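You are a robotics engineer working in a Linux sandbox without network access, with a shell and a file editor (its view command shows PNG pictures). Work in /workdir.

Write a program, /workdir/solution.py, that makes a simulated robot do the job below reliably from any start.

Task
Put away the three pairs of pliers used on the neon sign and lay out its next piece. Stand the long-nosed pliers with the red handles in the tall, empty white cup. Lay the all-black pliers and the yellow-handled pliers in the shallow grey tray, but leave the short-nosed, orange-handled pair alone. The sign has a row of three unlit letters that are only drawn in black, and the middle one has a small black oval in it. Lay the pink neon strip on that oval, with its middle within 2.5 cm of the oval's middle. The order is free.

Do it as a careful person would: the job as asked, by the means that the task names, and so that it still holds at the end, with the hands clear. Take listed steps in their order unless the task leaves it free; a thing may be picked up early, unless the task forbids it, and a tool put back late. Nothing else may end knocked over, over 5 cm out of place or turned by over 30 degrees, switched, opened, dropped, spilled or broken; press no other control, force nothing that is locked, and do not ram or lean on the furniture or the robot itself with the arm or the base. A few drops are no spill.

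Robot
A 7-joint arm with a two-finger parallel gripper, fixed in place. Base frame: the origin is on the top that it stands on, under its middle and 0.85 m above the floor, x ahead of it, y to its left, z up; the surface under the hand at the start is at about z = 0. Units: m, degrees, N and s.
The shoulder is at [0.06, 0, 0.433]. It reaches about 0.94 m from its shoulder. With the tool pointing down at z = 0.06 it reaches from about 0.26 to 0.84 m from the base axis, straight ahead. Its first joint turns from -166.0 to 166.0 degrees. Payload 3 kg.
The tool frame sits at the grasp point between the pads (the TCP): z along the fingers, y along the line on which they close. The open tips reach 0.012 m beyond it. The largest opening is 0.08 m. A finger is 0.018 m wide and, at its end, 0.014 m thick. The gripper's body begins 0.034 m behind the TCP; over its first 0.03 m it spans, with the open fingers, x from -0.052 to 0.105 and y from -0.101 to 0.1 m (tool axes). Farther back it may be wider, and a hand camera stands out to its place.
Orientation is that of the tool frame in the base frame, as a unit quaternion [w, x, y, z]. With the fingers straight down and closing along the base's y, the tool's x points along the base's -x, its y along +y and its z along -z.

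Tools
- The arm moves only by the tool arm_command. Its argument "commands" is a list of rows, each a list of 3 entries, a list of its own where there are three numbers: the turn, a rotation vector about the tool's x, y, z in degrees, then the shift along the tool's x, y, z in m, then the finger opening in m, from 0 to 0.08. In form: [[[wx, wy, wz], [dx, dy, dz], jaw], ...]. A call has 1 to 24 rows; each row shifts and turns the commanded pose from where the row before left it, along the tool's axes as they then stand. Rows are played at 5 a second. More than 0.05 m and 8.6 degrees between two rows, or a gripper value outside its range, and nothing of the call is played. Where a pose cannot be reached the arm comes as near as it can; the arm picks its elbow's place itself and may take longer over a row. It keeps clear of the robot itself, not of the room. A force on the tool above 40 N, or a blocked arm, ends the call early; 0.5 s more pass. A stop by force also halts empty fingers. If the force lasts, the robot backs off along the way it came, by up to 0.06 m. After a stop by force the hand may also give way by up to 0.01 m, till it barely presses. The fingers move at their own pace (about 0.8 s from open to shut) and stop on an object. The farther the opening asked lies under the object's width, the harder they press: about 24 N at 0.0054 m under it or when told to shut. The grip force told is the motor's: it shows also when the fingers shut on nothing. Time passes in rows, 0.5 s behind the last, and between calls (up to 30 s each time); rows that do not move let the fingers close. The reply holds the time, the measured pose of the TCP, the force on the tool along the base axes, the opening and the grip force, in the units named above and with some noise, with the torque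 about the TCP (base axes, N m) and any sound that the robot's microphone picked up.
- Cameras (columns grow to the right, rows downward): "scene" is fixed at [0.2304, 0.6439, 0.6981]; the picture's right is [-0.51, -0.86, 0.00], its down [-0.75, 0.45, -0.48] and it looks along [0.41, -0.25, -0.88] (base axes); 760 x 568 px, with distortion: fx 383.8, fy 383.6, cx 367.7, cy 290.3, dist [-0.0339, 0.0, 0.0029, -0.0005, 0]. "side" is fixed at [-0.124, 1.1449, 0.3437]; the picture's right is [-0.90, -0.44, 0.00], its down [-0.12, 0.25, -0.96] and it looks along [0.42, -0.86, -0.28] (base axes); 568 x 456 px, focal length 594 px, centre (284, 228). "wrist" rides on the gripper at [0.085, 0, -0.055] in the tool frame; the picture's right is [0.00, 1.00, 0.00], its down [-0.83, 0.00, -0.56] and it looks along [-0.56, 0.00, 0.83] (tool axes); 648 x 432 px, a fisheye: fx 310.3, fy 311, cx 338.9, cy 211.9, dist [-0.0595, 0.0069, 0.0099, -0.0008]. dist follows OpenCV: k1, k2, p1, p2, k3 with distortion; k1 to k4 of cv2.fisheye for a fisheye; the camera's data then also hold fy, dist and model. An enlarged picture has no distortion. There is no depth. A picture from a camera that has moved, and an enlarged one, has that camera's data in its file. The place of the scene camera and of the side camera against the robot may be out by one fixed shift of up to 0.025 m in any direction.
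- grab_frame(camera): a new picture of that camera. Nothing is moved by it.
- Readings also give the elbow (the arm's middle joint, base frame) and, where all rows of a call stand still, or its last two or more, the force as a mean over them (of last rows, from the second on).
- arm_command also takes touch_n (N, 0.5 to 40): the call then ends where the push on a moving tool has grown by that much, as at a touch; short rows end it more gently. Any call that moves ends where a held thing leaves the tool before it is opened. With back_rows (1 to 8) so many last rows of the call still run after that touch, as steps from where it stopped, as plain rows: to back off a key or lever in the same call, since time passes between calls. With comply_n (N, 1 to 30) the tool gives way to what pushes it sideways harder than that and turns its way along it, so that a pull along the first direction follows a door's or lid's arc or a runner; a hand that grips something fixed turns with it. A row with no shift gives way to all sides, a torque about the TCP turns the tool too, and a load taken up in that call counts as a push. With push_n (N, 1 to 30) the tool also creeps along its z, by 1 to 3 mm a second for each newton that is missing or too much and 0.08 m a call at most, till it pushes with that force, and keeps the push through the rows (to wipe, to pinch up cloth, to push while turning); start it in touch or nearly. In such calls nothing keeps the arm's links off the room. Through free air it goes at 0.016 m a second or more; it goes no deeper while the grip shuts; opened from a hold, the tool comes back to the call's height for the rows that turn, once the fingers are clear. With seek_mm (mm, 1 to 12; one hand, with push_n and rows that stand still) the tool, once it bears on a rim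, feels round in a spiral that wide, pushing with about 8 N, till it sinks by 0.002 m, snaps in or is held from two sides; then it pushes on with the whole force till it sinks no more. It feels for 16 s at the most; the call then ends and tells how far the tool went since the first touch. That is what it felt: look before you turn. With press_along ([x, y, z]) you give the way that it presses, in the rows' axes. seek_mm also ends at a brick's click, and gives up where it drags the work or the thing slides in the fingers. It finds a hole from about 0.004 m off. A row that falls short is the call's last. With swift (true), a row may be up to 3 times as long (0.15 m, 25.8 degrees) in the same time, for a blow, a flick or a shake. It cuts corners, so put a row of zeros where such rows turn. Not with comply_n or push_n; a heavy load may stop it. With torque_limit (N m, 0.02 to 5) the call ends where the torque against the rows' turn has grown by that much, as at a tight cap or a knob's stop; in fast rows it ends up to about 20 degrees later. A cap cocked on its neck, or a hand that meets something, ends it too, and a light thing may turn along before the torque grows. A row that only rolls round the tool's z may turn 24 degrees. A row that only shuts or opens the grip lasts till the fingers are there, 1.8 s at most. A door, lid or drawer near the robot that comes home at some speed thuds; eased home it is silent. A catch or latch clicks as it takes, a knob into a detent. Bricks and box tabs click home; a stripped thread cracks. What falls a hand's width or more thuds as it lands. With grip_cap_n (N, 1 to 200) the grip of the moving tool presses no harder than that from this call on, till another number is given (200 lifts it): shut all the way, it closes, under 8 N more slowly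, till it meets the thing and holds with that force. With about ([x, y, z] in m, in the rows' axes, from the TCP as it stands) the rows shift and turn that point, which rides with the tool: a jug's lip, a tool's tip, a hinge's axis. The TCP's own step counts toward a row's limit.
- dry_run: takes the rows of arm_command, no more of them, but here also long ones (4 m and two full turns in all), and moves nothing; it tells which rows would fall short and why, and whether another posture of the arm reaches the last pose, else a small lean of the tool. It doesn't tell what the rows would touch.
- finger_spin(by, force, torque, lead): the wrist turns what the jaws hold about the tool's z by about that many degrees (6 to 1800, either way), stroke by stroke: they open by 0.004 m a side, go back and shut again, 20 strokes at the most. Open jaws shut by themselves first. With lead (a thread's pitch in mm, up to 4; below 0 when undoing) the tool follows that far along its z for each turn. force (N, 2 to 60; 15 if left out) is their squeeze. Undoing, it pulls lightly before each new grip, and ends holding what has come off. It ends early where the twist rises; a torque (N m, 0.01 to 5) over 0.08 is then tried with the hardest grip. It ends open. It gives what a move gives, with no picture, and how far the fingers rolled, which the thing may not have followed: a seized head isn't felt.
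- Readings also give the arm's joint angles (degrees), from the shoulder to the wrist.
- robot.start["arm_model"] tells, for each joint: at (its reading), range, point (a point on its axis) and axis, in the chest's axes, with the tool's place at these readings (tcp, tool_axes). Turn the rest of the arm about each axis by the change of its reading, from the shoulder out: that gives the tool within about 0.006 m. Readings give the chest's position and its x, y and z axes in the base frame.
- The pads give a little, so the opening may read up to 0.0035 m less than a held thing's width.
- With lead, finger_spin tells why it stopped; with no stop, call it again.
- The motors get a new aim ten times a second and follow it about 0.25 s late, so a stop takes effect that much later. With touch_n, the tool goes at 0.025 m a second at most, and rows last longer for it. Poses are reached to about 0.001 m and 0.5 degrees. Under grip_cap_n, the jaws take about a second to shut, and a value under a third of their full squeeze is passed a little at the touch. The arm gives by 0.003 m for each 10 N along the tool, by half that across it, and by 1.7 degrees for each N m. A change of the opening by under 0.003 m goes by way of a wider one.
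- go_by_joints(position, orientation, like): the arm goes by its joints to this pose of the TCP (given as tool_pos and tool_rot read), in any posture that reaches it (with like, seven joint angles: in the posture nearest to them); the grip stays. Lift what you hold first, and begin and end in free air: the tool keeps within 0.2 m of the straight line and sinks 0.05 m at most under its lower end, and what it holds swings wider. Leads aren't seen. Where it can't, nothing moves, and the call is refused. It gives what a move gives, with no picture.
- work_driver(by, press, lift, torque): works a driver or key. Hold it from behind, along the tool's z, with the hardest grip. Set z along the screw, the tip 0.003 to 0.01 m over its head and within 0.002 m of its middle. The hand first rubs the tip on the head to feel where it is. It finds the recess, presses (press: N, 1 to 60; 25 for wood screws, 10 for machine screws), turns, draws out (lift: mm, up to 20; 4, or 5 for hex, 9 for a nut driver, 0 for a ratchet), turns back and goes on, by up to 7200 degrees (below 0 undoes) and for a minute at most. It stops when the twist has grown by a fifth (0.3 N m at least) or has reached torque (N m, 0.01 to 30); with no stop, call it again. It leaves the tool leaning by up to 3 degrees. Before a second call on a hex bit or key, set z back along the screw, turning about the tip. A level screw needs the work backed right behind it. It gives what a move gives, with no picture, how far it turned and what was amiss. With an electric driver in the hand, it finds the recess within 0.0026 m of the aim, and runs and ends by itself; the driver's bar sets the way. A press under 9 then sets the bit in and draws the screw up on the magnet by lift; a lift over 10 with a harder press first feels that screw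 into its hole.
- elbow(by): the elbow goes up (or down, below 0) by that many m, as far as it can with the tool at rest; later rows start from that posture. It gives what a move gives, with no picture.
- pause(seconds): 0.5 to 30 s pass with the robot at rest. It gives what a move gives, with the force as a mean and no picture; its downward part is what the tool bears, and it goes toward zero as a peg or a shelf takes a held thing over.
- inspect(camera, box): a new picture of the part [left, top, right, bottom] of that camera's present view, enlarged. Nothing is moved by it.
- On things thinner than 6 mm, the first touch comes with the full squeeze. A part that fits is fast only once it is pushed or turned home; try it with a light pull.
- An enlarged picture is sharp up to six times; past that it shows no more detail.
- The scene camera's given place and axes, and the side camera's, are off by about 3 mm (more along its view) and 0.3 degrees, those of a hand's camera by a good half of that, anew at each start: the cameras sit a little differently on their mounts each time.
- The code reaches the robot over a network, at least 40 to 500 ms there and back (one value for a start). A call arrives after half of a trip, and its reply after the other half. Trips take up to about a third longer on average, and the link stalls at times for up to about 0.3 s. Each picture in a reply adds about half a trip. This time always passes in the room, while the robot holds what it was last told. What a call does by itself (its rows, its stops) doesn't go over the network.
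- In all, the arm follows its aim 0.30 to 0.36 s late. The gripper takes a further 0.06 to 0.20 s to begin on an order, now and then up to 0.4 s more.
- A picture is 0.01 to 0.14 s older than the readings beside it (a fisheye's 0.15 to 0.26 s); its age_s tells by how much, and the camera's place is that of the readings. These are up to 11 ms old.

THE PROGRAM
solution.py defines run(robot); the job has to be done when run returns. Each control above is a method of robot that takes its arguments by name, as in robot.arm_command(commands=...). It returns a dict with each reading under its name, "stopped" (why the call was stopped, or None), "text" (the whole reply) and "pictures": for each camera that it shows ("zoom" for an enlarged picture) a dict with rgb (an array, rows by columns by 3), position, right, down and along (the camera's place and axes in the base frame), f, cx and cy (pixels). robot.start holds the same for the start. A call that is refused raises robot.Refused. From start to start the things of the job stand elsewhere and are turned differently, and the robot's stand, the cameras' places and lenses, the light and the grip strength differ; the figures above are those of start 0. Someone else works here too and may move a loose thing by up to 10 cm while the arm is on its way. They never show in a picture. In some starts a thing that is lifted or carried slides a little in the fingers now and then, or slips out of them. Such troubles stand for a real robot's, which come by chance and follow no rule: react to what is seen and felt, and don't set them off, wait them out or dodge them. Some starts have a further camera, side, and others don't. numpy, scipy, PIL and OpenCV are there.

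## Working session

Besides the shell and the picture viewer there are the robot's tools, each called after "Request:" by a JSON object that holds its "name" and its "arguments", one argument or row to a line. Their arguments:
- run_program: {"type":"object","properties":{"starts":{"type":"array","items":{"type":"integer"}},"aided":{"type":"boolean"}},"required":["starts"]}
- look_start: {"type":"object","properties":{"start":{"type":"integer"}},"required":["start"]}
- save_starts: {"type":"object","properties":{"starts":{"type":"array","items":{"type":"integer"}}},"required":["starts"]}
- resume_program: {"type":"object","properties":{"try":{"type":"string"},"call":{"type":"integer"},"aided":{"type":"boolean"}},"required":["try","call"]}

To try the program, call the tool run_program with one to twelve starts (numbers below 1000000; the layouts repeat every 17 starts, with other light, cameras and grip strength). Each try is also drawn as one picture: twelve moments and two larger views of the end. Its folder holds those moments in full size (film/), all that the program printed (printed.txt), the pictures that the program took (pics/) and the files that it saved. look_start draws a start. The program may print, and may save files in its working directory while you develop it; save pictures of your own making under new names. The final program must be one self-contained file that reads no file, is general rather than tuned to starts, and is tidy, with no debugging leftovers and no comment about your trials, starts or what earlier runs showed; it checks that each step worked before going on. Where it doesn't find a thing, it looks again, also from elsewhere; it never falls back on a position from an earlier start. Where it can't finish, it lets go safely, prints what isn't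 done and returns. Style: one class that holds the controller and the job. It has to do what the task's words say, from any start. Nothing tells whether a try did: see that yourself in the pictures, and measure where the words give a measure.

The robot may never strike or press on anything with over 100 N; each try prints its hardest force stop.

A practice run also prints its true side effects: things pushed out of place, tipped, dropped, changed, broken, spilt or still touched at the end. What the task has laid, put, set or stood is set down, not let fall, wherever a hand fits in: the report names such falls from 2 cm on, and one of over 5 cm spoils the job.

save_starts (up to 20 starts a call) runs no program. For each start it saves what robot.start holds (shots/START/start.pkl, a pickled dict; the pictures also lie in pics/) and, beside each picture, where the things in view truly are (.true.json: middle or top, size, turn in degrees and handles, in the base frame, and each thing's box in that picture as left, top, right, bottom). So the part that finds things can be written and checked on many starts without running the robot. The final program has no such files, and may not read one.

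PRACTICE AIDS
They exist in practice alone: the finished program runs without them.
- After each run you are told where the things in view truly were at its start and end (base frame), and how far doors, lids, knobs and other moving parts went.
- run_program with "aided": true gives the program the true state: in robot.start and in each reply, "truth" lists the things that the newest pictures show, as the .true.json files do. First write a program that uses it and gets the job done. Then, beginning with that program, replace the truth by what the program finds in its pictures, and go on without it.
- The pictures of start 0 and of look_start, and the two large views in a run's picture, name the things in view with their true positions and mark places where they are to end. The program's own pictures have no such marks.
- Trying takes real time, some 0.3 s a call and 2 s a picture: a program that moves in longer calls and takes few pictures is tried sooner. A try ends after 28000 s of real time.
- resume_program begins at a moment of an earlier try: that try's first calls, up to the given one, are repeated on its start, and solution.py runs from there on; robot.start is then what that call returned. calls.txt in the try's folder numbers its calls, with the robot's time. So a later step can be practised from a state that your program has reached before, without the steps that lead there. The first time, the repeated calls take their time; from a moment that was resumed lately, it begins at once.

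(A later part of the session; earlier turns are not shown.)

```bash
cd /workdir; wc -l dev/main.py; cat dev/build.sh; sed -n 1,330p dev/main.py
```

```text
931 dev/main.py
cd /workdir
if [ "$1" = dbg ]; then (cat dev/main.py; echo "FAKE, FORCE = ${2:-0}, ${3:-0}"; cat dev/dbg.py) > solution.py; else cp dev/main.py solution.py; fi
python3 -c "import ast;ast.parse(open('solution.py').read())"
"""Puts three pairs of pliers away and lays the pink neon strip on the sign's drawn oval.

Things are found by matching their outlines in pictures of the hand camera. A pose is
(x, y, yaw, gape, upturned): the place and turn of a thing's own frame, how far pliers stand
open, and whether they show their black underside.
"""
from collections import namedtuple
from contextlib import suppress
from itertools import compress, product

import cv2
import numpy as np
from scipy.ndimage import maximum_filter1d
from scipy.spatial import cKDTree
from scipy.spatial.transform import Rotation

MM = 0.001
UP = np.array([0.0, 0.0, 1.0])

# What goes where, in an order that frees the room beside each next pair of pliers.
GOALS = {"black": "tray", "yellow": "tray", "red": "cup", "pink": "letter"}
STEPS = {"black": "black pliers into the tray", "yellow": "yellow pliers into the tray",
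         "red": "red pliers into the cup", "pink": "pink strip onto the oval"}

# Shapes in mm. Pliers have their origin at the pivot and x toward the nose, the letter at its oval.
HANDLES = {"black": [(-24, 8.5), (-50, 13.7), (-77, 18.4), (-97, 19.8), (-117, 18.6), (-131, 15.7)],
           "yellow": [(-23, 15), (-40, 19), (-58, 19.9), (-76, 18.8), (-88, 16.5)],
           "red": [(-25, 7.5), (-43, 12), (-65, 16.5), (-85, 17.3), (-102, 16)]}
TAILS = {"black": (-152, 12), "yellow": (-93, 16), "red": (-106, 15.5)}
HEADS = {"black": (20, 26), "yellow": (22, 26), "red": (14, 64)}  # width, length
SHANKS = {"black": [(-22, 8), (-12, 5)], "yellow": [(-15, 12), (-5, 6)]}
JAW, COLLAR = [(27, 0.5), (23, 5), (15, 9.5), (3, 10)], [(-21, 7.5), (-19, 19)]
STRIP = [(-50, 3), (-25, -0.6), (0, -2), (25, -0.6), (50, 3)]
LETTER = [(5, [(-52, 57), (94, 53)]), (7, [(-80, -78), (30, -81), (63, -81)]),
          (5, [(-52, 57), (-65, 31), (-78, -7), (-87, -37), (-87, -57), (-81, -78)]),
          (5, [(94, 51), (80, 20), (69, -12), (64, -47), (63, -79)]),
          (3, [(4, 16), (8, 11), (8, 2), (4, -10), (-3, -15), (-8, -11), (-8, 1), (-3, 11), (4, 16)])]
TRAY_RIM, TRAY_FLOOR = (129, 99), (122, 92)  # half sizes
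CUP_RADIUS, CUP_HEIGHT, FLOOR_HEIGHT = 0.0472, 0.136, 0.004

HUES = {"red": 15, "yellow": 75, "pink": -24}  # degrees in the plane of log colour ratios
SURE = {"black": 0.72, "yellow": 0.6, "red": 0.74, "pink": 0.55, "letter": 0.6, "tray": 0.62, "cup": 0.5}

# Where along a thing it may be gripped (mm, best first), and the hand's pitches for that.
STATIONS = {"black": (-50, -42, -58, -34, -68, -80, -92), "yellow": (-37, -43, -32, -52, -62, -27),
            "red": (-87, -82, -92), "pink": (0, -12, 12, -24, 24, -36, 36)}
PITCHES = {"black": (0, 20, -15), "yellow": (0, 20, 30, -15), "red": (25, 12, 0, -15), "pink": (0, 20)}
# Makeshifts for pliers that lie badly: the station, and the side of the one handle to grip or 0 for all.
MAKESHIFTS = {"black": [(8, 0), (-92, 1), (-92, -1), (-105, 1), (-105, -1)], "yellow": [(10, 0), (-58, 1), (-58, -1)],
              "red": [(-38, 0), (-52, 0), (-66, 0), (8, 0), (-80, 1), (-80, -1)], "pink": []}

CAMERA, CAMERA_PITCH = np.array([0.085, 0.0, -0.055]), 34.3
HAND = np.array([*product(np.linspace(-0.052, 0.105, 5), np.linspace(-0.1, 0.1, 5), [-0.034]), (0, -0.06, 0), (0, 0.06, 0)])
VIEW = [129, 2, 549, 422]
SHOULDER = np.array([0.06, 0.0, 0.0])
HOVER, SWING_HEIGHT, EASY_REACH, BASE_ROOM = 0.11, 0.235, 0.765, 0.38
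OVER_FLAT, OVER_CLUTTER, OVER_CUP = 0.04, 0.093, 0.175  # free heights for carrying
LOOK_HEIGHTS = {"tray": 0.38, "cup": 0.42}
SWEEPS = ([(0.57, -45), (0.57, 0), (0.57, 45), (0.57, 90)],  # radius and azimuth of the places looked at
          [(0.7, 105), (0.7, 65), (0.42, 25), (0.7, -20), (0.5, -75)])
PLIERS_LEAN, CUP_SETBACK = 83, 0.016
ROUNDS, TRIES = 3, 8

Layer = namedtuple("Layer", "cue points normals weights")
Release = namedtuple("Release", "merit place axes height")
Grasp = namedtuple("Grasp", "station offset flip pitch width jaw height upturned", defaults=[0.017, False])


def heading(angle):
    angle = np.radians(angle)
    return np.stack([np.cos(angle), np.sin(angle), np.zeros_like(angle)], -1)


def azimuth(place):
    return np.degrees(np.arctan2(place[..., 1], place[..., 0] - SHOULDER[0]))


def wrapped(angle):
    return (angle + 180) % 360 - 180


def turn(axis, angle):
    matrices = Rotation.from_euler(axis, np.reshape(angle, (-1, 1)), degrees=True).as_matrix()
    return matrices.reshape(np.shape(angle) + (3, 3))


def downward(yaw, pitch):
    """Tool axes with the camera looking toward yaw; a positive pitch raises the camera's side."""
    return turn("z", yaw) @ np.diag([-1.0, 1.0, -1.0]) @ turn("y", pitch)


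def ground(poses):
    return np.asarray(poses)[..., :3] * [1, 1, 0]


def laid(points, poses):
    """Points (N, 3) of a thing's own frame in the base frame, at one pose or at many."""
    return points @ np.swapaxes(turn("z", poses[..., 2]), -1, -2) + ground(poses)[..., None, :]


def along(line, step=3.0):
    """Evenly spaced points of a line given in mm, and the normals to its left."""
    line = np.array(line, float)
    run = np.r_[0, np.cumsum(np.linalg.norm(np.diff(line, axis=0), axis=1))]
    at = np.linspace(0, run[-1], int(run[-1] / step) + 2)
    points = np.stack([np.interp(at, run, line[:, 0]), np.interp(at, run, line[:, 1]), 0 * at], 1) * MM
    left = np.cross(UP, np.gradient(points, axis=0))
    return points, left / np.linalg.norm(left, axis=1, keepdims=True)


def stroke(width, line, step=3.0, ends=True):
    """Rows of point and inward normal round a stroke given in mm."""
    points, left = along(line, step)
    rows = [np.c_[points + side * left * width / 2 * MM, -side * left] for side in (1, -1)]
    rows += [np.r_[points[k], side * np.cross(left[k], UP)] for k, side in ((0, 1), (-1, -1)) * 2 if ends]
    return np.vstack(rows)


def rectangle(x, y):
    """Rows of point and inward normal along a rectangle's sides, without its corners."""
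    sides = ([(10 - x, -y), (x - 10, -y)], [(x, 10 - y), (x, y - 10)])
    half = np.vstack([np.hstack(along(side, 6)) for side in sides])
    return np.vstack([half, -half])


def ring(radius):
    out = heading(np.arange(0, 360, 5.0))
    return np.c_[radius * out, -out]


def mirrored(rows):
    return np.vstack([rows, rows * [1, -1, 1, 1, -1, 1]])


def opened(vectors, points, gapes):
    """Vectors at these points of shut pliers, once the handles stand open by one gape or by many."""
    angles = np.multiply.outer(np.radians(gapes) / -2, np.sign(points[:, 1]) * (points[:, 0] < 0))[..., None]
    return vectors + np.sin(angles) * np.cross(UP, vectors) + (np.cos(angles) - 1) * ground(vectors)


class SignBench:
    """The arm's controller, its sight and the job."""

    def __init__(self, robot):
        self.robot, self.reading = robot, robot.start
        self.jaw = 0.08
        self.poses, self.homes = {}, {}
        self.leads = {name: [] for name in SURE}
        self.misses = {name: [] for name in GOALS}
        self.tubes = np.empty((0, 3))
        self.held = self.grasp = None
        model, chest = robot.start["arm_model"], np.array(robot.start["chest position"])
        self.joint_zero, self.joint_range = np.radians(model["at"]), np.radians(model["range"])
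        self.joint_points, self.joint_axes = np.array(model["point"]) + chest, np.array(model["axis"])
        self.joint_axes /= np.linalg.norm(self.joint_axes, axis=1, keepdims=True)
        self.zero_place, self.zero_axes = np.array(model["tcp"]) + chest, np.array(model["tool_axes"]).T

    # ---------------------------------------------------------------- kinematics

    def forward(self, joints):
        """Tool places, tool axes and Jacobians for rows of joint angles."""
        spin, shift = np.tile(np.eye(3), (len(joints), 1, 1)), np.zeros((len(joints), 3))
        axes, points = [], []
        for axis, point, angle in zip(self.joint_axes, self.joint_points, (joints - self.joint_zero).T):
            axes.append(spin @ axis)
            points.append(spin @ point + shift)
            spin = spin @ Rotation.from_rotvec(np.outer(angle, axis)).as_matrix()
            shift = points[-1] - spin @ point
        places, axes, points = spin @ self.zero_place + shift, np.stack(axes, 1), np.stack(points, 1)
        jacobians = np.concatenate([np.cross(axes, places[:, None] - points), axes], 2)
        return places, spin @ self.zero_axes, jacobians.transpose(0, 2, 1)

    def inverse(self, places, axes):
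        """Elbow-up joint angles for rows of tool poses, and which of the poses they reach."""
        joints = np.tile(np.radians([0, 25, 0, 110, 0, 45, 0]), (len(places), 1))
        low, high = (self.joint_range + [0.05, -0.05]).T
        roll = azimuth(places) - np.degrees(np.arctan2(-axes[:, 0, 1], axes[:, 1, 1]))
        middle = np.degrees(self.joint_range[6].mean())
        joints[:, 0], joints[:, 6] = np.radians([azimuth(places), wrapped(roll - middle) + middle])
        scale = np.array([1, 1, 1, 0.3, 0.3, 0.3])
        for k in range(60):
            joints = np.clip(joints, low, high)
            at, spin, jacobian = self.forward(joints)
            error = np.c_[places - at, Rotation.from_matrix(axes @ spin.transpose(0, 2, 1)).as_rotvec()] * scale
            jacobian *= scale[:, None]
            upright = -0.3 * (k < 40) * joints * np.eye(7)[2]
            wanted = error[..., None] - jacobian @ upright[..., None]
            damped = jacobian @ jacobian.transpose(0, 2, 1) + 4e-4 * np.eye(6)
            step = upright + (jacobian.transpose(0, 2, 1) @ np.linalg.solve(damped, wanted))[..., 0]
            joints = joints + step / np.maximum(1, np.abs(step).max(axis=1, keepdims=True) / 0.3)
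        return np.clip(joints, low, high), (np.linalg.norm(error, axis=1) < MM) & (np.abs(joints[:, 2]) < 0.5)

    def reachable(self, places, axes, *heights):
        """Whether the arm reaches over these places at all of these heights, with a little to spare."""
        places = ground(places) + 0.005 * heading(azimuth(places))
        return np.all([self.inverse(places + np.multiply.outer(height, UP), axes)[1] for height in heights], axis=0)

    def clear_of_cup(self, places, axes):
        """Whether the hand can come down to these poses without meeting the cup."""
        if "cup" not in self.poses:
            return np.ones(len(places), bool)
        wall = np.vstack([ring(CUP_RADIUS)[::4, :3] + z * UP for z in (0.05, 0.1, CUP_HEIGHT)])
        x, y, _ = np.moveaxis((laid(wall, self.poses["cup"]) - places[:, None]) @ axes, -1, 0)
        return ~((x > -0.07) & (x < 0.135) & (np.abs(y) < 0.11)).any(axis=1)

    # ---------------------------------------------------------------- motion

    @property
    def place(self):
        return np.array(self.reading["tool_pos"])

    @property
    def axes(self):
        return Rotation.from_quat(np.roll(self.reading["tool_rot"], -1)).as_matrix()

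    def take(self, reading):
        """Keeps a reply, and gives up the step if the held thing is gone."""
        before, self.reading = self.place, reading
        if self.held and reading["width"] < 0.003:
            name, self.held = self.held, None
            back = ground(before - self.place)
            self.leads[name] = [self.place + back * min(0.5, 0.08 / (np.linalg.norm(back) + MM)), self.poses.pop(name)]
            raise RuntimeError("it slipped out of the fingers")

    def follow(self, path, step=0.04, touch=None):
        """Moves in straight lines through poses; tells whether it got to the end without a stop."""
        rows = []
        for (start, before), (end, after) in zip([(self.place, self.axes)] + path, path):
            twist = Rotation.from_matrix(before.T @ after).as_rotvec()
            count = int(max(np.linalg.norm(end - start) / step, np.degrees(np.linalg.norm(twist)) / 8)) + 1
            for k in range(count):
                shift = (end - start) / count @ before @ Rotation.from_rotvec(twist * k / count).as_matrix()
                rows.append([np.degrees(twist / count).tolist(), shift.tolist(), self.jaw])
        guard = {"touch_n": touch} if touch else {}
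        for k in range(0, len(rows), 24):
            self.take(self.robot.arm_command(commands=rows[k:k + 24], **guard))
            if self.reading["stopped"]:
                return False
        return True

    def slide(self, place, axes=None, step=0.04, touch=None):
        return self.follow([(place, self.axes if axes is None else axes)], step, touch)

    def set_jaw(self, width):
        self.jaw = float(width)
        self.take(self.robot.arm_command(commands=[[[0, 0, 0], [0, 0, 0], self.jaw]] * 3))

    def rise(self, height):
        if self.place[2] < height - 0.005:
            self.slide(ground(self.place) + height * UP, step=0.02 if self.held else 0.04)

    def clearance(self, points):
        """The free height at these points; all lies flat along the row of letters and on into the tray."""
        if not {"letter", "tray", "cup"} <= set(self.poses):
            return OVER_CUP
        oval, tray, cup = (ground(self.poses[name]) for name in ("letter", "tray", "cup"))
        points, way = ground(points), tray - oval
        share = ((points - oval) @ way / (way @ way)).clip(-0.55, 1)
        flat = np.linalg.norm(points - oval - share[..., None] * way, axis=-1) < np.where(share > 0, 0.16, 0.1)
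        by_cup = np.linalg.norm(points - cup, axis=-1) < CUP_RADIUS + 0.05
        return np.select([by_cup, flat], [OVER_CUP, OVER_FLAT], OVER_CLUTTER)

    def posture(self, place, axes):
        joints, reached = self.inverse(place[None], axes[None])
        if not reached[0]:
            raise RuntimeError("a pose is out of reach")
        return joints[0]

    def sweep_to(self, place, axes, count):
        """The tool's places and axes while all joints turn evenly to a pose."""
        return self.forward(np.linspace(np.radians(self.reading["joint angles"]), self.posture(place, axes), count))[:2]

    def swing(self, place, axes):
        """Takes the empty hand over everything by the joints, whose path may sag, and feels its way down to a pose."""
        path, _ = self.sweep_to(place, axes, 15)
        sag = min(path[0, 2], path[-1, 2]) - path[:, 2].min()
        height = SWING_HEIGHT + sag + min(0.06, 0.15 * np.linalg.norm(ground(place - self.place)))
        self.rise(height)
        above = ground(place) + max(height, place[2]) * UP
        self.take(self.robot.go_by_joints(position=above.tolist(), like=np.degrees(self.posture(above, axes)).tolist(),
                                          orientation=np.roll(Rotation.from_matrix(axes).as_quat(), 1).tolist()))
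        return not self.reading["stopped"] and (above[2] == place[2] or self.slide(place, axes, 0.005, touch=5))

    def carry(self, place, axes):
        """Takes the held thing to a pose by the shortest way, no higher than it must go."""
        roll = abs(np.degrees(self.posture(place, axes)[6]) - self.reading["joint angles"][6])
        count = int(max(np.linalg.norm(ground(place - self.place)) / 0.036, roll / 7)) + 2
        turns = self.sweep_to(place, axes, count)[1]
        places = np.linspace(ground(self.place), ground(place), count)
        radii = np.linalg.norm(places, axis=1, keepdims=True)
        places *= np.maximum(1, min(BASE_ROOM, *radii[[0, -1], 0]) / radii)
        grasp = self.grasp
        load = (self.body(self.held, 0) - [grasp.station, grasp.offset, grasp.height]) @ downward(grasp.flip, grasp.pitch)
        offsets = np.vstack([load, HAND]) @ np.swapaxes(turns, 1, 2)
        heights = (self.clearance(places[:, None] + offsets) - offsets[..., 2]).max(axis=1)
        places[:, 2] = np.maximum(maximum_filter1d(heights, 3), min(self.place[2], place[2]))
        return self.follow([*zip(places, turns), (place, axes)])

    def travel(self, place, axes):
        arrived = self.carry(place, axes) if self.held else self.swing(place, axes)
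        if not arrived or np.linalg.norm(self.place - place) > 0.01:
            raise RuntimeError("the arm was stopped on its way")

    def lower(self, place, axes, height, force):
        """Feels its way down over a place, slowly near the height where it should touch; gives the height reached."""
        for level, step in ((height + 0.018, 0.005), (0.007, 0.0012)):
            if not self.slide(place + level * UP, axes, step, touch=force):
                self.slide(self.place + MM * UP)
                break
        return self.place[2]

    # ---------------------------------------------------------------- shapes

    @staticmethod
    def layers(name, upturned=False):
        """A thing's visible edges, grouped by the cue that shows them; the first group leads the search."""
        def layer(cue, height, *parts):
            rows = np.vstack([part for part, _ in parts])
            weights = np.concatenate([np.full(len(part), weight) for part, weight in parts])
            return Layer(cue, rows[:, :3] + height * UP, rows[:, 3:], weights)

        if name in HANDLES:
            sleeves = layer(name, 0.0115, (mirrored(stroke(7.5, np.add(HANDLES[name], (0, 1.4)))), 1))
            if upturned:
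                sleeves = layer("dark", 0.009, (mirrored(stroke(10, HANDLES[name])), 1))
            if name == "red":
                return [sleeves]
            steel = mirrored(np.vstack([stroke(5.5, SHANKS[name], ends=False), np.hstack(along(JAW, 2))]))
            if name == "yellow":
                return [sleeves, layer("dark", 0.012, (mirrored(stroke(5.5, COLLAR)), 1.5)), layer("lines", 0.012, (steel, 1))]
```

```bash
cd /workdir; sed -n 330,660p dev/main.py
```

```text
                return [sleeves, layer("dark", 0.012, (mirrored(stroke(5.5, COLLAR)), 1.5)), layer("lines", 0.012, (steel, 1))]
            return [layer("dark", 0.011, (mirrored(stroke(9.5, HANDLES[name][:-1], ends=False)), 1), (steel, 1))]
        if name == "pink":
            outline = stroke(7, STRIP)
            return [layer(name, 0.0135, (outline, 1), (outline[-2:], 6))]
        if name == "letter":
            return [layer("dark", FLOOR_HEIGHT, *[(stroke(width, line, 5), 1) for width, line in LETTER])]
        if name == "tray":
            inner, outer = rectangle(*np.subtract(TRAY_RIM, 1.8)), rectangle(*np.add(TRAY_RIM, 1.8))
            return [layer("lines", 0.017, (rectangle(*TRAY_RIM), 1)),
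                    layer("light", 0.018, (inner * [1, 1, 1, -1, -1, -1], 0.08), (outer, 0.08))]
        return [layer("lines", CUP_HEIGHT, (ring(CUP_RADIUS), 1),
                      (ring(CUP_RADIUS - 0.007), -0.4), (ring(CUP_RADIUS + 0.007), -0.4))]

    @staticmethod
    def body(name, gape):
        """Points round all of a loose thing, in its own frame."""
        if name == "pink":
            return stroke(8, STRIP)[:, :3]
        width, length = HEADS[name]
        handles = mirrored(stroke(11, HANDLES[name] + [TAILS[name]]))[:, :3]
        return np.vstack([opened(handles, handles, gape), stroke(width, [(-24, 0), (length, 0)])[:, :3]])

    @staticmethod
    def footprint(grasp):
        """Points under and between the open fingers, in the gripped thing's frame."""
        lean = -np.cos(np.radians(grasp.flip)) * np.sin(np.radians(grasp.pitch)) * 0.003
        x, y = np.meshgrid(np.linspace(-0.009, 0.009, 4) + lean, np.linspace(-1, 1, 16) * (grasp.jaw / 2 + 0.014))
        return np.c_[x.ravel() + grasp.station, y.ravel() + grasp.offset, np.zeros(x.size)]

    @staticmethod
    def hand_at(poses, grasp):
        """The tool's place on the ground and its axes when it grips a thing at these poses."""
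        yaw = poses[..., 2]
        return laid(np.array([[grasp.station, grasp.offset, 0]]), poses)[..., 0, :], downward(yaw + grasp.flip, grasp.pitch)

    def outlines(self, name):
        """Points round the loose things other than this one."""
        return np.vstack([laid(self.body(other, pose[3]), pose) for other, pose in self.poses.items()
                          if other in GOALS and other != name] + [UP])

    def obstacles(self, name):
        """A search tree of what lies in this thing's way: the other loose things, the sign's tubes and the tray's wall."""
        points = [self.outlines(name), self.tubes]
        for x, y in (np.add(TRAY_RIM, 2), TRAY_FLOOR) if "tray" in self.poses else ():
            points.append(laid(along([(x, y), (-x, y), (-x, -y), (x, -y), (x, y)])[0], self.poses["tray"]))
        return cKDTree(np.vstack(points))

    def room_in_tray(self, points):
        """Least distance of each set of points inside the edge of the tray's floor."""
        tray = self.poses["tray"]
        local = (points - ground(tray)) @ turn("z", tray[2])
        return (np.multiply(TRAY_FLOOR, MM) - np.abs(local[..., :2])).min(axis=(-1, -2))

    # ---------------------------------------------------------------- sight

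    def photograph(self):
        """A picture of the hand camera with an image for each cue: brightness and the three colours."""
        self.take(self.robot.pause(seconds=0.5))
        return self.with_cues(self.robot.inspect(camera="wrist", box=VIEW)["pictures"]["zoom"])

    @staticmethod
    def with_cues(picture):
        logs = np.log(cv2.GaussianBlur(np.float32(picture["rgb"]), (0, 0), 0.7) + 8)
        colour = logs[..., 0] - logs[..., 1] + 1j * (logs[..., 1] - logs[..., 2])
        grey = colour[np.abs(colour) <= np.percentile(np.abs(colour), 60)]
        colour -= np.median(grey.real) + 1j * np.median(grey.imag)
        light, glint = logs.max(axis=2), int(0.0055 * picture["f"] / picture["position"][2]) | 1
        dark = cv2.morphologyEx(-light, cv2.MORPH_CLOSE, cv2.getStructuringElement(cv2.MORPH_ELLIPSE, (glint, glint)))
        cues = {"dark": dark, "light": light, "lines": light, "white": logs.min(axis=2),
                "hue": np.float32(np.angle(colour, deg=True))}
        for name, hue in HUES.items():
            cues[name] = np.float32(np.abs(colour) * np.exp(-(wrapped(cues["hue"] - hue) / 20) ** 2))
        return {**picture, **cues}

    @staticmethod
    def sample(picture, cue, points):
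        """A cue's values at base-frame points (M, N, 3); NaN outside the picture."""
        x, y, z = ((points - picture["position"]) @ np.array(picture[axis]) for axis in ("right", "down", "along"))
        scale = picture["f"] / np.maximum(z, 1e-4)
        u, v = (np.float32(np.clip(a * scale + picture[c], -9, 9999)) for a, c in ((x, "cx"), (y, "cy")))
        return cv2.remap(picture[cue], u, v, cv2.INTER_LINEAR, borderValue=np.nan)

    def agreement(self, picture, layers, spins, shifts, gapes=0):
        """How well (up to 1) the picture shows these edges under each rigid placement."""
        total, spins = 0, np.swapaxes(spins, -1, -2)
        for layer in layers:
            points = opened(layer.points, layer.points, gapes) @ spins + shifts[:, None]
            rays = points - picture["position"]
            distances = np.linalg.norm(rays, axis=2, keepdims=True)
            reach = np.maximum(0.0016, distances / picture["f"])

            def rise(ways):
                ways = ways @ spins
                ways = ways - rays * (ways * rays).sum(axis=2, keepdims=True) / distances ** 2
                ways *= reach / np.linalg.norm(ways, axis=2, keepdims=True)
                return np.nan_to_num(self.sample(picture, layer.cue, points + ways) - self.sample(picture, layer.cue, points - ways))

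            across = rise(opened(layer.normals, layer.points, gapes))
            if layer.cue == "lines":
                lengthwise = rise(np.cross(layer.normals, UP))
                votes = (across ** 2 - lengthwise ** 2) / (across ** 2 + lengthwise ** 2 + 0.04 ** 2)
            else:
                votes = across / np.hypot(across, 0.15)
            total = total + votes @ layer.weights
        return total / sum(layer.weights.clip(0).sum() for layer in layers)

    @staticmethod
    def climb(score, start, steps):
        """The best score near a start and where it lies, by ever finer grids."""
        grid, best = np.array(list(product(*[(0, -1, 1) if step else (0,) for step in steps]))), start
        for k in range(13):
            trials = best + grid * steps * 0.82 ** k
            scores = score(trials)
            best = trials[np.argmax(scores)]
        return scores.max(), best

    def candidates(self, picture, name, centre, span, gape, upturned):
        """Rough poses within span of a centre, from correlating edge directions in a plan view."""
        layers = [layer._replace(points=opened(layer.points, layer.points, gape), normals=opened(layer.normals, layer.points, gape))
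                  for layer in self.layers(name, upturned)]
        size, cell = np.linalg.norm(layers[0].points[:, :2], axis=1).max(), 0.002
        count = cv2.getOptimalDFTSize(int(2 * (span + size) / cell))
        ticks = (np.arange(count) - count // 2) * cell
        x, y = np.meshgrid(centre[0] + ticks, centre[1] + ticks)
        channels = []
        for layer in layers:
            plan = self.sample(picture, layer.cue, np.dstack([x, y, np.full_like(x, layer.points[0, 2])]))
            slope_y, slope_x = np.nan_to_num(np.gradient(cv2.GaussianBlur(plan, (5, 5), 0.8)))
            power, faint = (2, 0.015 ** 2) if layer.cue == "lines" else (1, 0.04)
            field = (slope_x + 1j * slope_y) ** power
            field /= np.abs(field) + faint
            channels += [(layer, power, part, cv2.dft(cv2.GaussianBlur(np.float32(part(field)), (0, 0), 0.6)))
                         for part in (np.real, np.imag)]
        best, best_yaw = np.full(x.shape, -1, np.float32), np.zeros(x.shape)
        for yaw in np.arange(0, {"cup": 1, "tray": 180}.get(name, 360), np.degrees(2 * cell / size)):
            total, spin = 0, turn("z", yaw).T
            for layer, power, part, spectrum in channels:
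                columns, rows, _ = np.round(layer.points @ spin / cell).astype(int).T
                kernel = np.zeros(x.shape, np.float32)
                np.add.at(kernel, (rows, columns), layer.weights * part((layer.normals @ spin @ [1, 1j, 0]) ** power))
                total = total + cv2.mulSpectrums(spectrum, cv2.dft(kernel), 0, conjB=True)
            score = cv2.idft(total, flags=cv2.DFT_REAL_OUTPUT)
            best_yaw[score > best] = yaw
            best = np.maximum(best, score)
        best[np.hypot(x - centre[0], y - centre[1]) > span] = -1
        peaks = np.flatnonzero(best == cv2.dilate(best, np.ones((5, 5), np.uint8)))
        return [np.array([x.flat[k], y.flat[k], best_yaw.flat[k], gape, upturned]) for k in peaks[np.argsort(-best.flat[peaks])[:6]]]

    def fit(self, picture, name, start):
        """The score and pose of the best fit of a thing near a rough pose; no score if its colour is wrong."""
        layers = self.layers(name, start[4])
        middle = layers[0].points[:, 0].mean()

        def changed(changes):
            poses = start + changes
            poses[..., :3] -= middle * (heading(poses[..., 2]) - heading(start[2]))
            poses[..., 3] = poses[..., 3].clip(0)
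            return poses

        def score(changes):
            poses = changed(changes)
            return self.agreement(picture, layers, turn("z", poses[:, 2]), ground(poses), poses[:, 3])

        steps = np.array([0.0015, 0.0015, 1.2 * (name != "cup"), 1.5 * (name in HANDLES), 0])
        quality, change = self.climb(score, np.zeros(5), steps)
        quality -= (0.8 - SURE[name]) * start[4]  # a black underside is easier to mistake
        return quality * (name not in GOALS or self.has_colour(picture, name, layers[0], changed(change))), changed(change)

    def has_colour(self, picture, name, layer, pose):
        """Whether the outline at this pose is filled with the thing's colour, and if black, is not another pair's."""
        inside, outside = (laid(opened(layer.points + depth * layer.normals, layer.points, pose[3]), pose)[None]
                           for depth in (0.003, -0.003))
        if layer.cue != "dark":
            return np.mean(np.abs(wrapped(self.sample(picture, "hue", inside) - HUES[name])) < 16) > 0.5
        background = np.median(np.nan_to_num(self.sample(picture, "dark", outside)))
        apart = np.median(cKDTree(self.outlines(name)).query(ground(inside))[0])
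        return apart > 0.004 and np.mean(self.sample(picture, "dark", inside) > background + 0.28) > 0.75

    def match(self, picture, name, centre, span, gape=0, upturned=False):
        """The score and pose of the likeliest place of a thing within span of a centre."""
        found = [self.fit(picture, name, rough) for rough in self.candidates(picture, name, centre, span, gape, upturned)]
        return max(found, key=lambda entry: entry[0])

    def spot(self, picture, name, centre, span):
        """Notes a thing's pose if the picture shows it within span of a centre."""
        best = (0, None)
        for gape, upturned in product((0, 8, 16, 24, 32) if name in HANDLES else (0,), range(1 + (name in ("red", "yellow")))):
            best = max(best, self.match(picture, name, centre, span, gape, upturned), key=lambda entry: entry[0])
            if best[0] > SURE[name] + 0.08:
                break
        if best[0] < SURE[name]:
            return False
        self.poses[name], self.leads[name] = best[1], [best[1]]
        return True

    def spot_again(self, picture, name):
        """Refines a thing's pose from a close picture; tells whether it is still there."""
        known = self.poses[name]
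        starts = [known] + self.candidates(picture, name, known, 0.02, known[3], known[4])
        found = [self.fit(picture, name, start) for start in starts if abs(wrapped(start[2] - known[2])) < 12]
        quality, pose = max(found, key=lambda entry: entry[0])
        if quality > SURE[name] - 0.12:
            self.poses[name] = pose
        return quality > SURE[name] - 0.12

    def spot_neighbours(self, picture, name, centre):
        for other in ("tray", *GOALS):
            if other not in (name, self.held) and other in self.poses:
                if np.linalg.norm(ground(self.poses[other]) - ground(centre)) < 0.25:
                    self.spot(picture, other, self.poses[other], 0.12)

    def look_at(self, point, height, side=0):
        """A picture of a point from a camera at that height, past the side of a held thing; None if out of reach."""
        yaws, pitches = np.array(list(product((0, -30, 30), (20, 10, 0, -10, -20, 32)))).T
        axes = downward(azimuth(point) + side + yaws, pitches)
        rays = axes @ turn("y", 8 - CAMERA_PITCH) @ [0, 0.55 if self.held else 0, 1]
        places = point + rays * (height - point[2]) / rays[:, 2:] - axes @ CAMERA
        for k in np.flatnonzero(self.reachable(places, axes, places[:, 2], places[:, 2].clip(SWING_HEIGHT + 0.08))):
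            self.travel(places[k], axes[k])
            return self.photograph()
        return None

    def spot_tubes(self, pictures, centre):
        """Notes the lit tubes round a place: unlike a reflection they shine at one spot in both pictures."""
        ticks = np.arange(-75, 76) * 0.002
        grid = np.dstack([*np.meshgrid(centre[0] + ticks, centre[1] + ticks), np.full((len(ticks),) * 2, 0.015)])
        before, now = (self.sample(picture, "light", grid) > np.percentile(picture["light"], 99.5) - 0.17 for picture in pictures)
        lit = cv2.morphologyEx(np.uint8(now) & cv2.dilate(np.uint8(before), np.ones((3, 3))), cv2.MORPH_OPEN, np.ones((2, 2)))
        self.tubes = ground(grid[lit > 0])

    def survey(self, names, sweep):
        """Looks over the bench from high up and notes where each thing may be, likeliest first."""
        found = {name: [] for name in names}
        for radius, angle in sweep:
            centre = SHOULDER + radius * heading(angle)
            picture = self.look_at(centre, 0.62)
            for name in names if picture else ():
                may_be_upturned = name in ("red", "yellow") and name in self.homes
                found[name] += [self.match(picture, name, centre, 0.45, 0, upturned) for upturned in range(1 + may_be_upturned)]
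        for name in names:
            ranked = sorted(found[name], key=lambda entry: -entry[0])
            self.leads[name] = [pose for quality, pose in ranked[:3] if quality > SURE[name] - 0.15]
            if ranked and ranked[0][0] > SURE[name]:
                self.poses[name] = ranked[0][1]

    def locate(self, name):
        """Finds a thing from close by, searching anew if it is not where it was; gives the picture."""
        level = CUP_HEIGHT * (name == "cup")
        for sweep in (None,) if self.held else (None, *SWEEPS):
            if sweep:
                self.survey([name], sweep)
            for side, lead in product((0, 45), self.leads[name]):
                picture = self.look_at(ground(lead) + level * UP, LOOK_HEIGHTS.get(name, 0.33), side)
                if picture and (self.spot(picture, name, lead, 0.2) or name in self.poses and self.spot_again(picture, name)):
                    return picture
        raise LookupError(f"nothing like the {name} one was found")

    def gauged_grasp(self, picture, name, grasp):
        """The grasp as the picture shows it, in case the thing has slid or tipped; None if it is not seen in the fingers."""
        layers = self.layers(name, grasp.upturned)

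        def score(changes):
            spins = self.axes @ np.swapaxes(downward(grasp.flip + changes[:, 4], grasp.pitch + changes[:, 3]), -1, -2)
            gripped = changes[:, :3] + [grasp.station, grasp.offset, grasp.height]
            quality = self.agreement(picture, layers, spins, self.place - (spins @ gripped[..., None])[..., 0])
            return quality - np.abs(changes) @ [2, 0, 12, 0.003, 0]

        slides, shifts = np.arange(-10, 11) * 0.003, np.arange(-2, 3) * 0.0012
        changes = np.array(list(product(slides, shifts, (0, -0.003, 0.003), range(-60, 61, 5), [0])))
        level = self.climb(score, np.zeros(5), np.array([2 * MM, MM, 0, 0, 1]))
        free = self.climb(score, changes[np.argmax(score(changes))], np.array([MM, MM, MM, 1.5, 1]))
        quality, (slid, _, sunk, tipped, _) = free if free[0] > level[0] + 0.08 else level
        if quality < 0.4:
            return None
        return grasp._replace(station=grasp.station + slid, pitch=grasp.pitch + tipped, height=grasp.height + sunk)

    def rim_is_round_hand(self):
        """Whether the cup's rim, seen from just above it, is still where the hand is going down."""
        picture, rim = self.photograph(), ring(CUP_RADIUS)
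        layer = Layer("lines", rim[:, :3] + CUP_HEIGHT * UP, rim[:, 3:], np.ones(len(rim)))
        shifts = np.array(list(product(np.arange(-12, 13) * MM, np.arange(-12, 13) * MM, (-0.002, 0, 0.002))))
        return self.agreement(picture, [layer], np.eye(3), ground(self.poses["cup"]) + shifts).max() > 0.52

    def handles_in_cup(self, picture):
        """The share of the cup's white inner wall that something dark or red hides."""
        cup, rim = ground(self.poses["cup"]), ring(CUP_RADIUS - 0.004)
        facing = rim[rim[:, 3:] @ (picture["position"] - cup) > -0.035, :3]
        shades = self.sample(picture, "white", cup + facing + (CUP_HEIGHT - np.linspace(0.004, 0.07, 16))[:, None, None] * UP)
        return np.mean(shades < np.median(shades, axis=1, keepdims=True) - 0.6)

    # ---------------------------------------------------------------- planning

    @staticmethod
    def likeness(grasp, miss):
        """How much a grasp is like one that failed; if that was stopped high up, the place of the hand's body counts."""
        if miss.height > 0.04:
            bodies = [g.station + 0.055 * np.cos(np.radians(g.flip)) * np.tan(np.radians(g.pitch)) for g in (grasp, miss)]
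            return 9 * max(0, 1 - np.ptp(bodies) / 0.035) + 2 * (miss.flip == grasp.flip)
        same_spot = abs(miss.station - grasp.station) + abs(miss.offset - grasp.offset) < 0.005
        return 2 * same_spot + (miss.flip == grasp.flip) + (abs(miss.jaw - grasp.jaw) < MM)

    def rated_grasps(self, name):
        """All grasps with their merit, best first: room for the fingers counts most."""
        pose, rated = self.poses[name], []
        obstacles, bodies = self.obstacles(name), (self.body(name, pose[3]), self.body(name, 0))
        holds = [(station, 0, 0.4 * rank) for rank, station in enumerate(STATIONS[name])]
        for station, side, drawback in holds + [(station, side, 4.5) for station, side in MAKESHIFTS[name]]:
            across, shut = (body[(np.abs(body[:, 0] - station * MM) < 0.01) & (body[:, 1] * side >= 0), 1] for body in bodies)
            slacks = (0.003, 0.004, 0.005) if side else (0.003, 0.004, 0.005, 0.006, 0.008)
            for (steepness, pitch), flip, slack in product(enumerate(PITCHES[name]), (0, 180), slacks):
                grasp = Grasp(station * MM, (across.min() + across.max()) / 2, flip, pitch, np.ptp(shut), np.ptp(across) + 2 * slack)
                room = obstacles.query(laid(self.footprint(grasp), pose))[0].min()
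                missed = sum(self.likeness(grasp, miss) for miss in self.misses[name])
                detour = 6 * (name == "red" and not self.suits_cup(name, grasp))
                merit = min(room, slack, 0.005) / MM - 5 * (room < 0.0025) - 10 * slack
                merit -= max(drawback, detour) + steepness + flip / 120 + missed
                if grasp.jaw <= 0.08 and not (side and pose[3] > 12):
                    rated.append((merit, grasp))
        return sorted(rated, reverse=True)

    def plan_grasp(self, name):
        """The best grasp from which the thing can also be put in its place."""
        rated, best = self.rated_grasps(name), {}
        places, axes = map(np.array, zip(*[self.hand_at(self.poses[name], grasp) for _, grasp in rated]))
        usable = self.reachable(places, axes, 0.015, HOVER, SWING_HEIGHT + 0.04)
        for merit, grasp in compress(rated, usable & self.clear_of_cup(places, axes)):
            best.setdefault((grasp.flip, grasp.pitch, self.suits_cup(name, grasp)), (merit, grasp))
        plans = []
        for merit, grasp in best.values():
            if plans and merit < max(plans)[0] - 4:
```

```bash
cd /workdir; sed -n 660,1000p dev/main.py
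```

```text
            if plans and merit < max(plans)[0] - 4:
                break
            release = self.plan_insertion(grasp) if self.suits_cup(name, grasp) else self.plan_release(name, grasp)
            if release:
                plans.append((merit + 0.2 * release.merit, grasp))
        if not plans:
            raise LookupError("no grasp is within reach")
        return max(plans)[1]

    @staticmethod
    def suits_cup(name, grasp):
        """Whether pliers held like this can be turned nose down, in the camera's view, and reach the cup's floor."""
        by_both_ends = grasp.station < -0.068 and abs(grasp.offset) < 0.005
        return name == "red" and by_both_ends and grasp.flip == 180 and grasp.pitch > PLIERS_LEAN - 92

    def tray_poses(self, name, grasp):
        """Poses in which pliers and the open fingers fit into the tray, with the points that they cover."""
        tray, body = self.poses["tray"], self.body(name, 0)
        spots = np.array(list(product(np.arange(-9, 10) * 0.009, np.arange(-9, 10) * 0.006, [0], range(0, 360, 30))))
        yaws, middle = tray[2] + spots[:, 3], (body[:, 0].min() + body[:, 0].max()) / 2
        poses = laid(spots[:, :3], tray) - middle * heading(yaws) + np.outer(yaws, UP)
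        points = laid(np.vstack([body, self.footprint(grasp)])[::2], poses)
        fits = self.room_in_tray(points) > 0.004
        return poses[fits], points[fits]

    def reach_left(self, points, other):
        """For each set of covered points, how far the arm must still reach to lay the other pliers beside it."""
        grasp = Grasp(STATIONS[other][0] * MM, 0, 0, 0, 0.045, 0.06)
        poses, other_points = self.tray_poses(other, grasp)

        def cells(covered):
            columns, rows = np.moveaxis(np.int32((covered[..., :2] - self.poses["tray"][:2]) / 0.01 + 20), -1, 0)
            marks = np.zeros((len(covered), 40, 40), np.float32)
            for right, up in product((0, 1), (0, 1)):
                marks[np.arange(len(covered))[:, None], rows + up, columns + right] = 1
            return marks.reshape(len(covered), -1)

        reaches = np.linalg.norm(self.hand_at(poses, grasp)[0] - SHOULDER, axis=1)
        return np.where(cells(points) @ cells(other_points).T > 0, 1, reaches).min(axis=1)

    def plan_release(self, name, grasp, at_home=False):
        """The best way to lay a thing in its place or where it first lay, leaning the hand if that is far; or None."""
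        in_tray = GOALS[name] == "tray" and not at_home
        if in_tray:
            poses, points = self.tray_poses(name, grasp)
        else:
            turns = np.outer(np.arange(0, 360, 30), np.eye(5)[2])
            poses = self.poses["letter"] + turns if name == "pink" and not at_home else self.homes[name][None]
            points = laid(np.vstack([self.body(name, 0), self.footprint(grasp)]), poses)
        places, axes = self.hand_at(poses, grasp)
        room, reach = self.obstacles(name).query(points)[0].min(axis=1), np.linalg.norm(places - SHOULDER, axis=1)
        merit = -np.abs(wrapped(poses[:, 2] + grasp.flip - azimuth(places))) / 90 - 30 * (room < 0.004)
        if in_tray:
            other = "yellow" if name == "black" else "black"
            if other not in self.poses or self.room_in_tray(ground(self.poses[other])[None]) < 0:
                reach = np.maximum(reach, self.reach_left(points, other))
        merit += room.clip(0, 0.012) / MM - 20 * (reach - 0.6) - 250 * (reach - EASY_REACH).clip(0)
        outward, leans = heading(azimuth(places)), np.array([0, 4, 8, 12, 16])
        lifts = np.outer(((places[:, None] - points) @ outward[..., None]).max(axis=(1, 2)), np.sin(np.radians(leans)))
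        merits = merit[:, None] - 0.4 * lifts / MM
        options = np.argwhere(lifts < 0.016)
        options = options[np.argsort(-merits[tuple(options.T)])]
        for start in range(0, len(options), 200):
            k, lean = options[start:start + 200].T
            leaning = Rotation.from_rotvec(leans[lean, None] * np.cross(outward[k], UP), degrees=True).as_matrix() @ axes[k]
            heights = grasp.height + lifts[k, lean]
            usable = self.reachable(places[k], leaning, heights, HOVER) & self.clear_of_cup(places[k], leaning)
            for n in np.flatnonzero(usable):
                return Release(merits[k[n], lean[n]], places[k[n]], leaning[n], heights[n])
        return None

    def plan_insertion(self, grasp):
        """The best way to bring the held pliers nose down onto the floor of the cup, or None."""
        cup = ground(self.poses["cup"])
        height = FLOOR_HEIGHT + (HEADS["red"][1] * MM - grasp.station) * np.sin(np.radians(PLIERS_LEAN))
        ways = azimuth(cup) + np.array([80, 65, 95, 50, -80, -65, -50, 35, -35])
        axes, places = downward(ways, grasp.pitch - PLIERS_LEAN), cup - CUP_SETBACK * heading(ways)
        usable = self.reachable(places, axes, height, height + CUP_HEIGHT + 0.025)
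        return next((Release(16, places[k], axes[k], height) for k in np.flatnonzero(usable)), None)

    # ---------------------------------------------------------------- the job

    def pick(self, name):
        self.set_jaw(0.08)
        if GOALS[name] not in self.poses or name == "red":
            picture = self.locate(GOALS[name])
            if name == "red" and self.is_done(name, picture):
                return
        before, picture = self.poses.get(name), self.locate(name)
        if before is None or np.linalg.norm(ground(self.poses[name] - before)) > 0.015:
            self.misses[name] = []
        self.homes.setdefault(name, self.poses[name])
        self.spot_neighbours(picture, name, self.poses[name])
        for _ in range(2):
            grasp = self.plan_grasp(name)
            place, axes = self.hand_at(self.poses[name], grasp)
            try:
                self.travel(place + HOVER * UP, axes)
            except (RuntimeError, self.robot.Refused):
                self.misses[name].append(grasp._replace(height=self.place[2]))
                raise
            close_up = self.photograph()
            if not self.spot_again(close_up, name):
                self.misses[name].append(grasp._replace(station=1))
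                raise RuntimeError("it is no longer where it was")
            self.spot_tubes((picture, close_up), place)
            grasp = self.plan_grasp(name)
            if self.hand_at(self.poses[name], grasp)[1][:, 1] @ axes[:, 1] > 0:
                break
        else:
            raise RuntimeError("no grasp is sure")
        place, axes = self.hand_at(self.poses[name], grasp)
        self.jaw = float(grasp.jaw)
        if not self.slide(place + HOVER * UP, axes):
            raise RuntimeError("the arm was stopped on its way")
        hold = self.grip(name, grasp, place, axes)
        if hold is None:
            self.misses[name].append(grasp._replace(height=self.place[2]))
            self.let_go(grasp.jaw)
            raise RuntimeError("the fingers did not get round it")
        self.held, self.grasp, self.misses[name] = name, hold, []
        self.slide(self.place + 0.03 * UP, step=0.01)

    def grip(self, name, grasp, place, axes):
        """Goes down and shuts the fingers; gives the hold if depth, opening and picture all bear it out."""
        misses = len(self.misses[name])
        if self.lower(place, axes, grasp.height, 4) > 0.023 + 0.005 * min(misses, 8):
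            return None
        self.set_jaw(0.0)
        width = self.reading["width"]
        if not max(0.003, grasp.width - 0.014) < width < min(grasp.width + 0.005, grasp.jaw - 0.003):
            return None
        hold = grasp._replace(jaw=width + 0.012, height=self.place[2], upturned=self.poses[name][4])
        seen = self.gauged_grasp(self.photograph(), name, hold)
        if seen and abs(seen.station - hold.station) < 0.012:
            return seen
        return hold if misses > 2 else None

    def let_go(self, width):
        self.held = None
        self.set_jaw(min(width, 0.08))
        self.slide(self.place + 0.02 * UP, step=0.01)
        self.rise(HOVER)

    def release(self):
        self.leads[self.held] = [self.place]
        self.poses.pop(self.held)
        self.let_go(self.grasp.jaw)

    def corrected(self, plan, picture):
        """The plan's place, axes and height, amended for how the held thing has slid or tipped on the way."""
        before = self.grasp
        self.grasp = self.gauged_grasp(picture, self.held, before) or before
        lengthwise = plan.axes @ downward(before.flip, before.pitch)[0]
        shift = (self.grasp.station - before.station) * lengthwise
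        tip = np.clip(self.grasp.pitch, -15, 40) - np.clip(before.pitch, -15, 40)
        return plan.place + ground(shift), plan.axes @ turn("y", tip), plan.height + shift[2]

    def lay(self, name, leeway):
        """Sets the held thing down in the tray or on the oval."""
        plan = self.plan_release(name, self.grasp._replace(pitch=np.clip(self.grasp.pitch, -15, 40)))
        if plan is None:
            raise RuntimeError("there is no free place within reach")
        self.travel(plan.place + (plan.height + OVER_FLAT) * UP, plan.axes)
        place, axes, height = self.corrected(plan, self.photograph())
        if self.lower(place, axes, height, 3) > height + 0.008 + leeway:
            self.rise(HOVER)
            self.spot_neighbours(self.locate(GOALS[name]), name, place)
            raise RuntimeError("something is in the way")
        self.release()

    def stand_in_cup(self):
        """Brings the held pliers nose down into the cup, watching that its rim is round them, and lets go."""
        plan = self.plan_insertion(self.grasp)
        if plan is None:
            raise LookupError("the cup is out of reach")
        above = plan.place + (plan.height + CUP_HEIGHT + 0.025) * UP
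        self.travel(above, plan.axes)
        place, axes, height = self.corrected(plan, self.photograph())
        if not (self.slide(place + (height + 0.07) * UP, axes, 0.005, touch=2.5) and self.rim_is_round_hand()
                and self.lower(place, axes, height, 3) < height + 0.02):
            self.slide(above, axes, 0.01)
            self.locate("cup")
            raise RuntimeError("the nose did not go into the cup")
        self.slide(self.place + 0.003 * UP)
        self.held = None
        self.poses.pop("red")
        self.leads["red"] = [place]
        self.set_jaw(self.grasp.jaw + 0.003)
        self.slide(self.place - 0.06 * axes[:, 2] + 0.02 * UP, step=0.01)
        self.rise(above[2])

    def put_back(self):
        """Sets the held thing down where it first lay or, failing that, right under the hand."""
        plan = self.plan_release(self.held, self.grasp, at_home=True)
        if plan:
            with suppress(RuntimeError, self.robot.Refused):
                self.travel(plan.place + (plan.height + OVER_FLAT) * UP, plan.axes)
        for _ in range(3 * bool(self.held)):  # a shift in the fingers feels like a touch, but only once
            self.slide(self.place + 0.006 * UP)
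            if self.lower(ground(self.place), self.axes, self.grasp.height, 3) < self.grasp.height + 0.015:
                break
        if self.held:
            self.release()

    def is_done(self, name, picture):
        """Whether a fresh picture of its place shows the thing there."""
        goal = self.poses[GOALS[name]]
        if name == "red":
            return self.handles_in_cup(picture) > 0.02
        if not self.spot(picture, name, goal, 0.15):
            return False
        pose = self.poses[name]
        if name == "pink":
            return np.linalg.norm(ground(pose - goal)) < 0.01
        return self.room_in_tray(laid(self.body(name, pose[3]), pose)) > -0.006

    def put_away(self, name, attempt):
        """One go at a step, from wherever the last one left off; tells whether the thing is now in its place."""
        if not self.held:
            self.pick(name)
        if not self.held:
            return True
        if self.suits_cup(name, self.grasp):
            self.stand_in_cup()
        elif name == "red":
            self.put_back()
            return False
        else:
            self.lay(name, leeway=0.004 * attempt)
        self.set_jaw(0.08)
        return self.is_done(name, self.locate(GOALS[name]))

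    def see_to(self, name):
        for attempt in range(TRIES):
            try:
                if self.put_away(name, attempt):
                    return
            except (RuntimeError, self.robot.Refused) as trouble:
                print(f"{STEPS[name]}: {trouble}")
            except LookupError as trouble:
                print(f"{STEPS[name]}: {trouble}")
                break
        if self.held:
            with suppress(RuntimeError, self.robot.Refused):
                self.put_back()

    def undone(self):
        names = []
        for goal in ("letter", "tray", "cup"):
            waiting = [name for name in GOALS if GOALS[name] == goal]
            with suppress(RuntimeError, LookupError, self.robot.Refused):
                picture = self.locate(goal)
                waiting = [name for name in waiting if not self.is_done(name, picture)]
            names += waiting
        return [name for name in GOALS if name in names]

    def work(self):
        with suppress(RuntimeError, self.robot.Refused):
            self.survey(list(SURE), SWEEPS[0])
        self.homes, waiting = dict(self.poses), list(GOALS)
        for _ in range(ROUNDS):
            for name in waiting:
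                self.see_to(name)
            waiting = self.undone()
            if not waiting:
                break
        print("Not done: " + ", ".join(STEPS[name] for name in waiting) if waiting else "All done.")


def run(robot):
    SignBench(robot).work()
```

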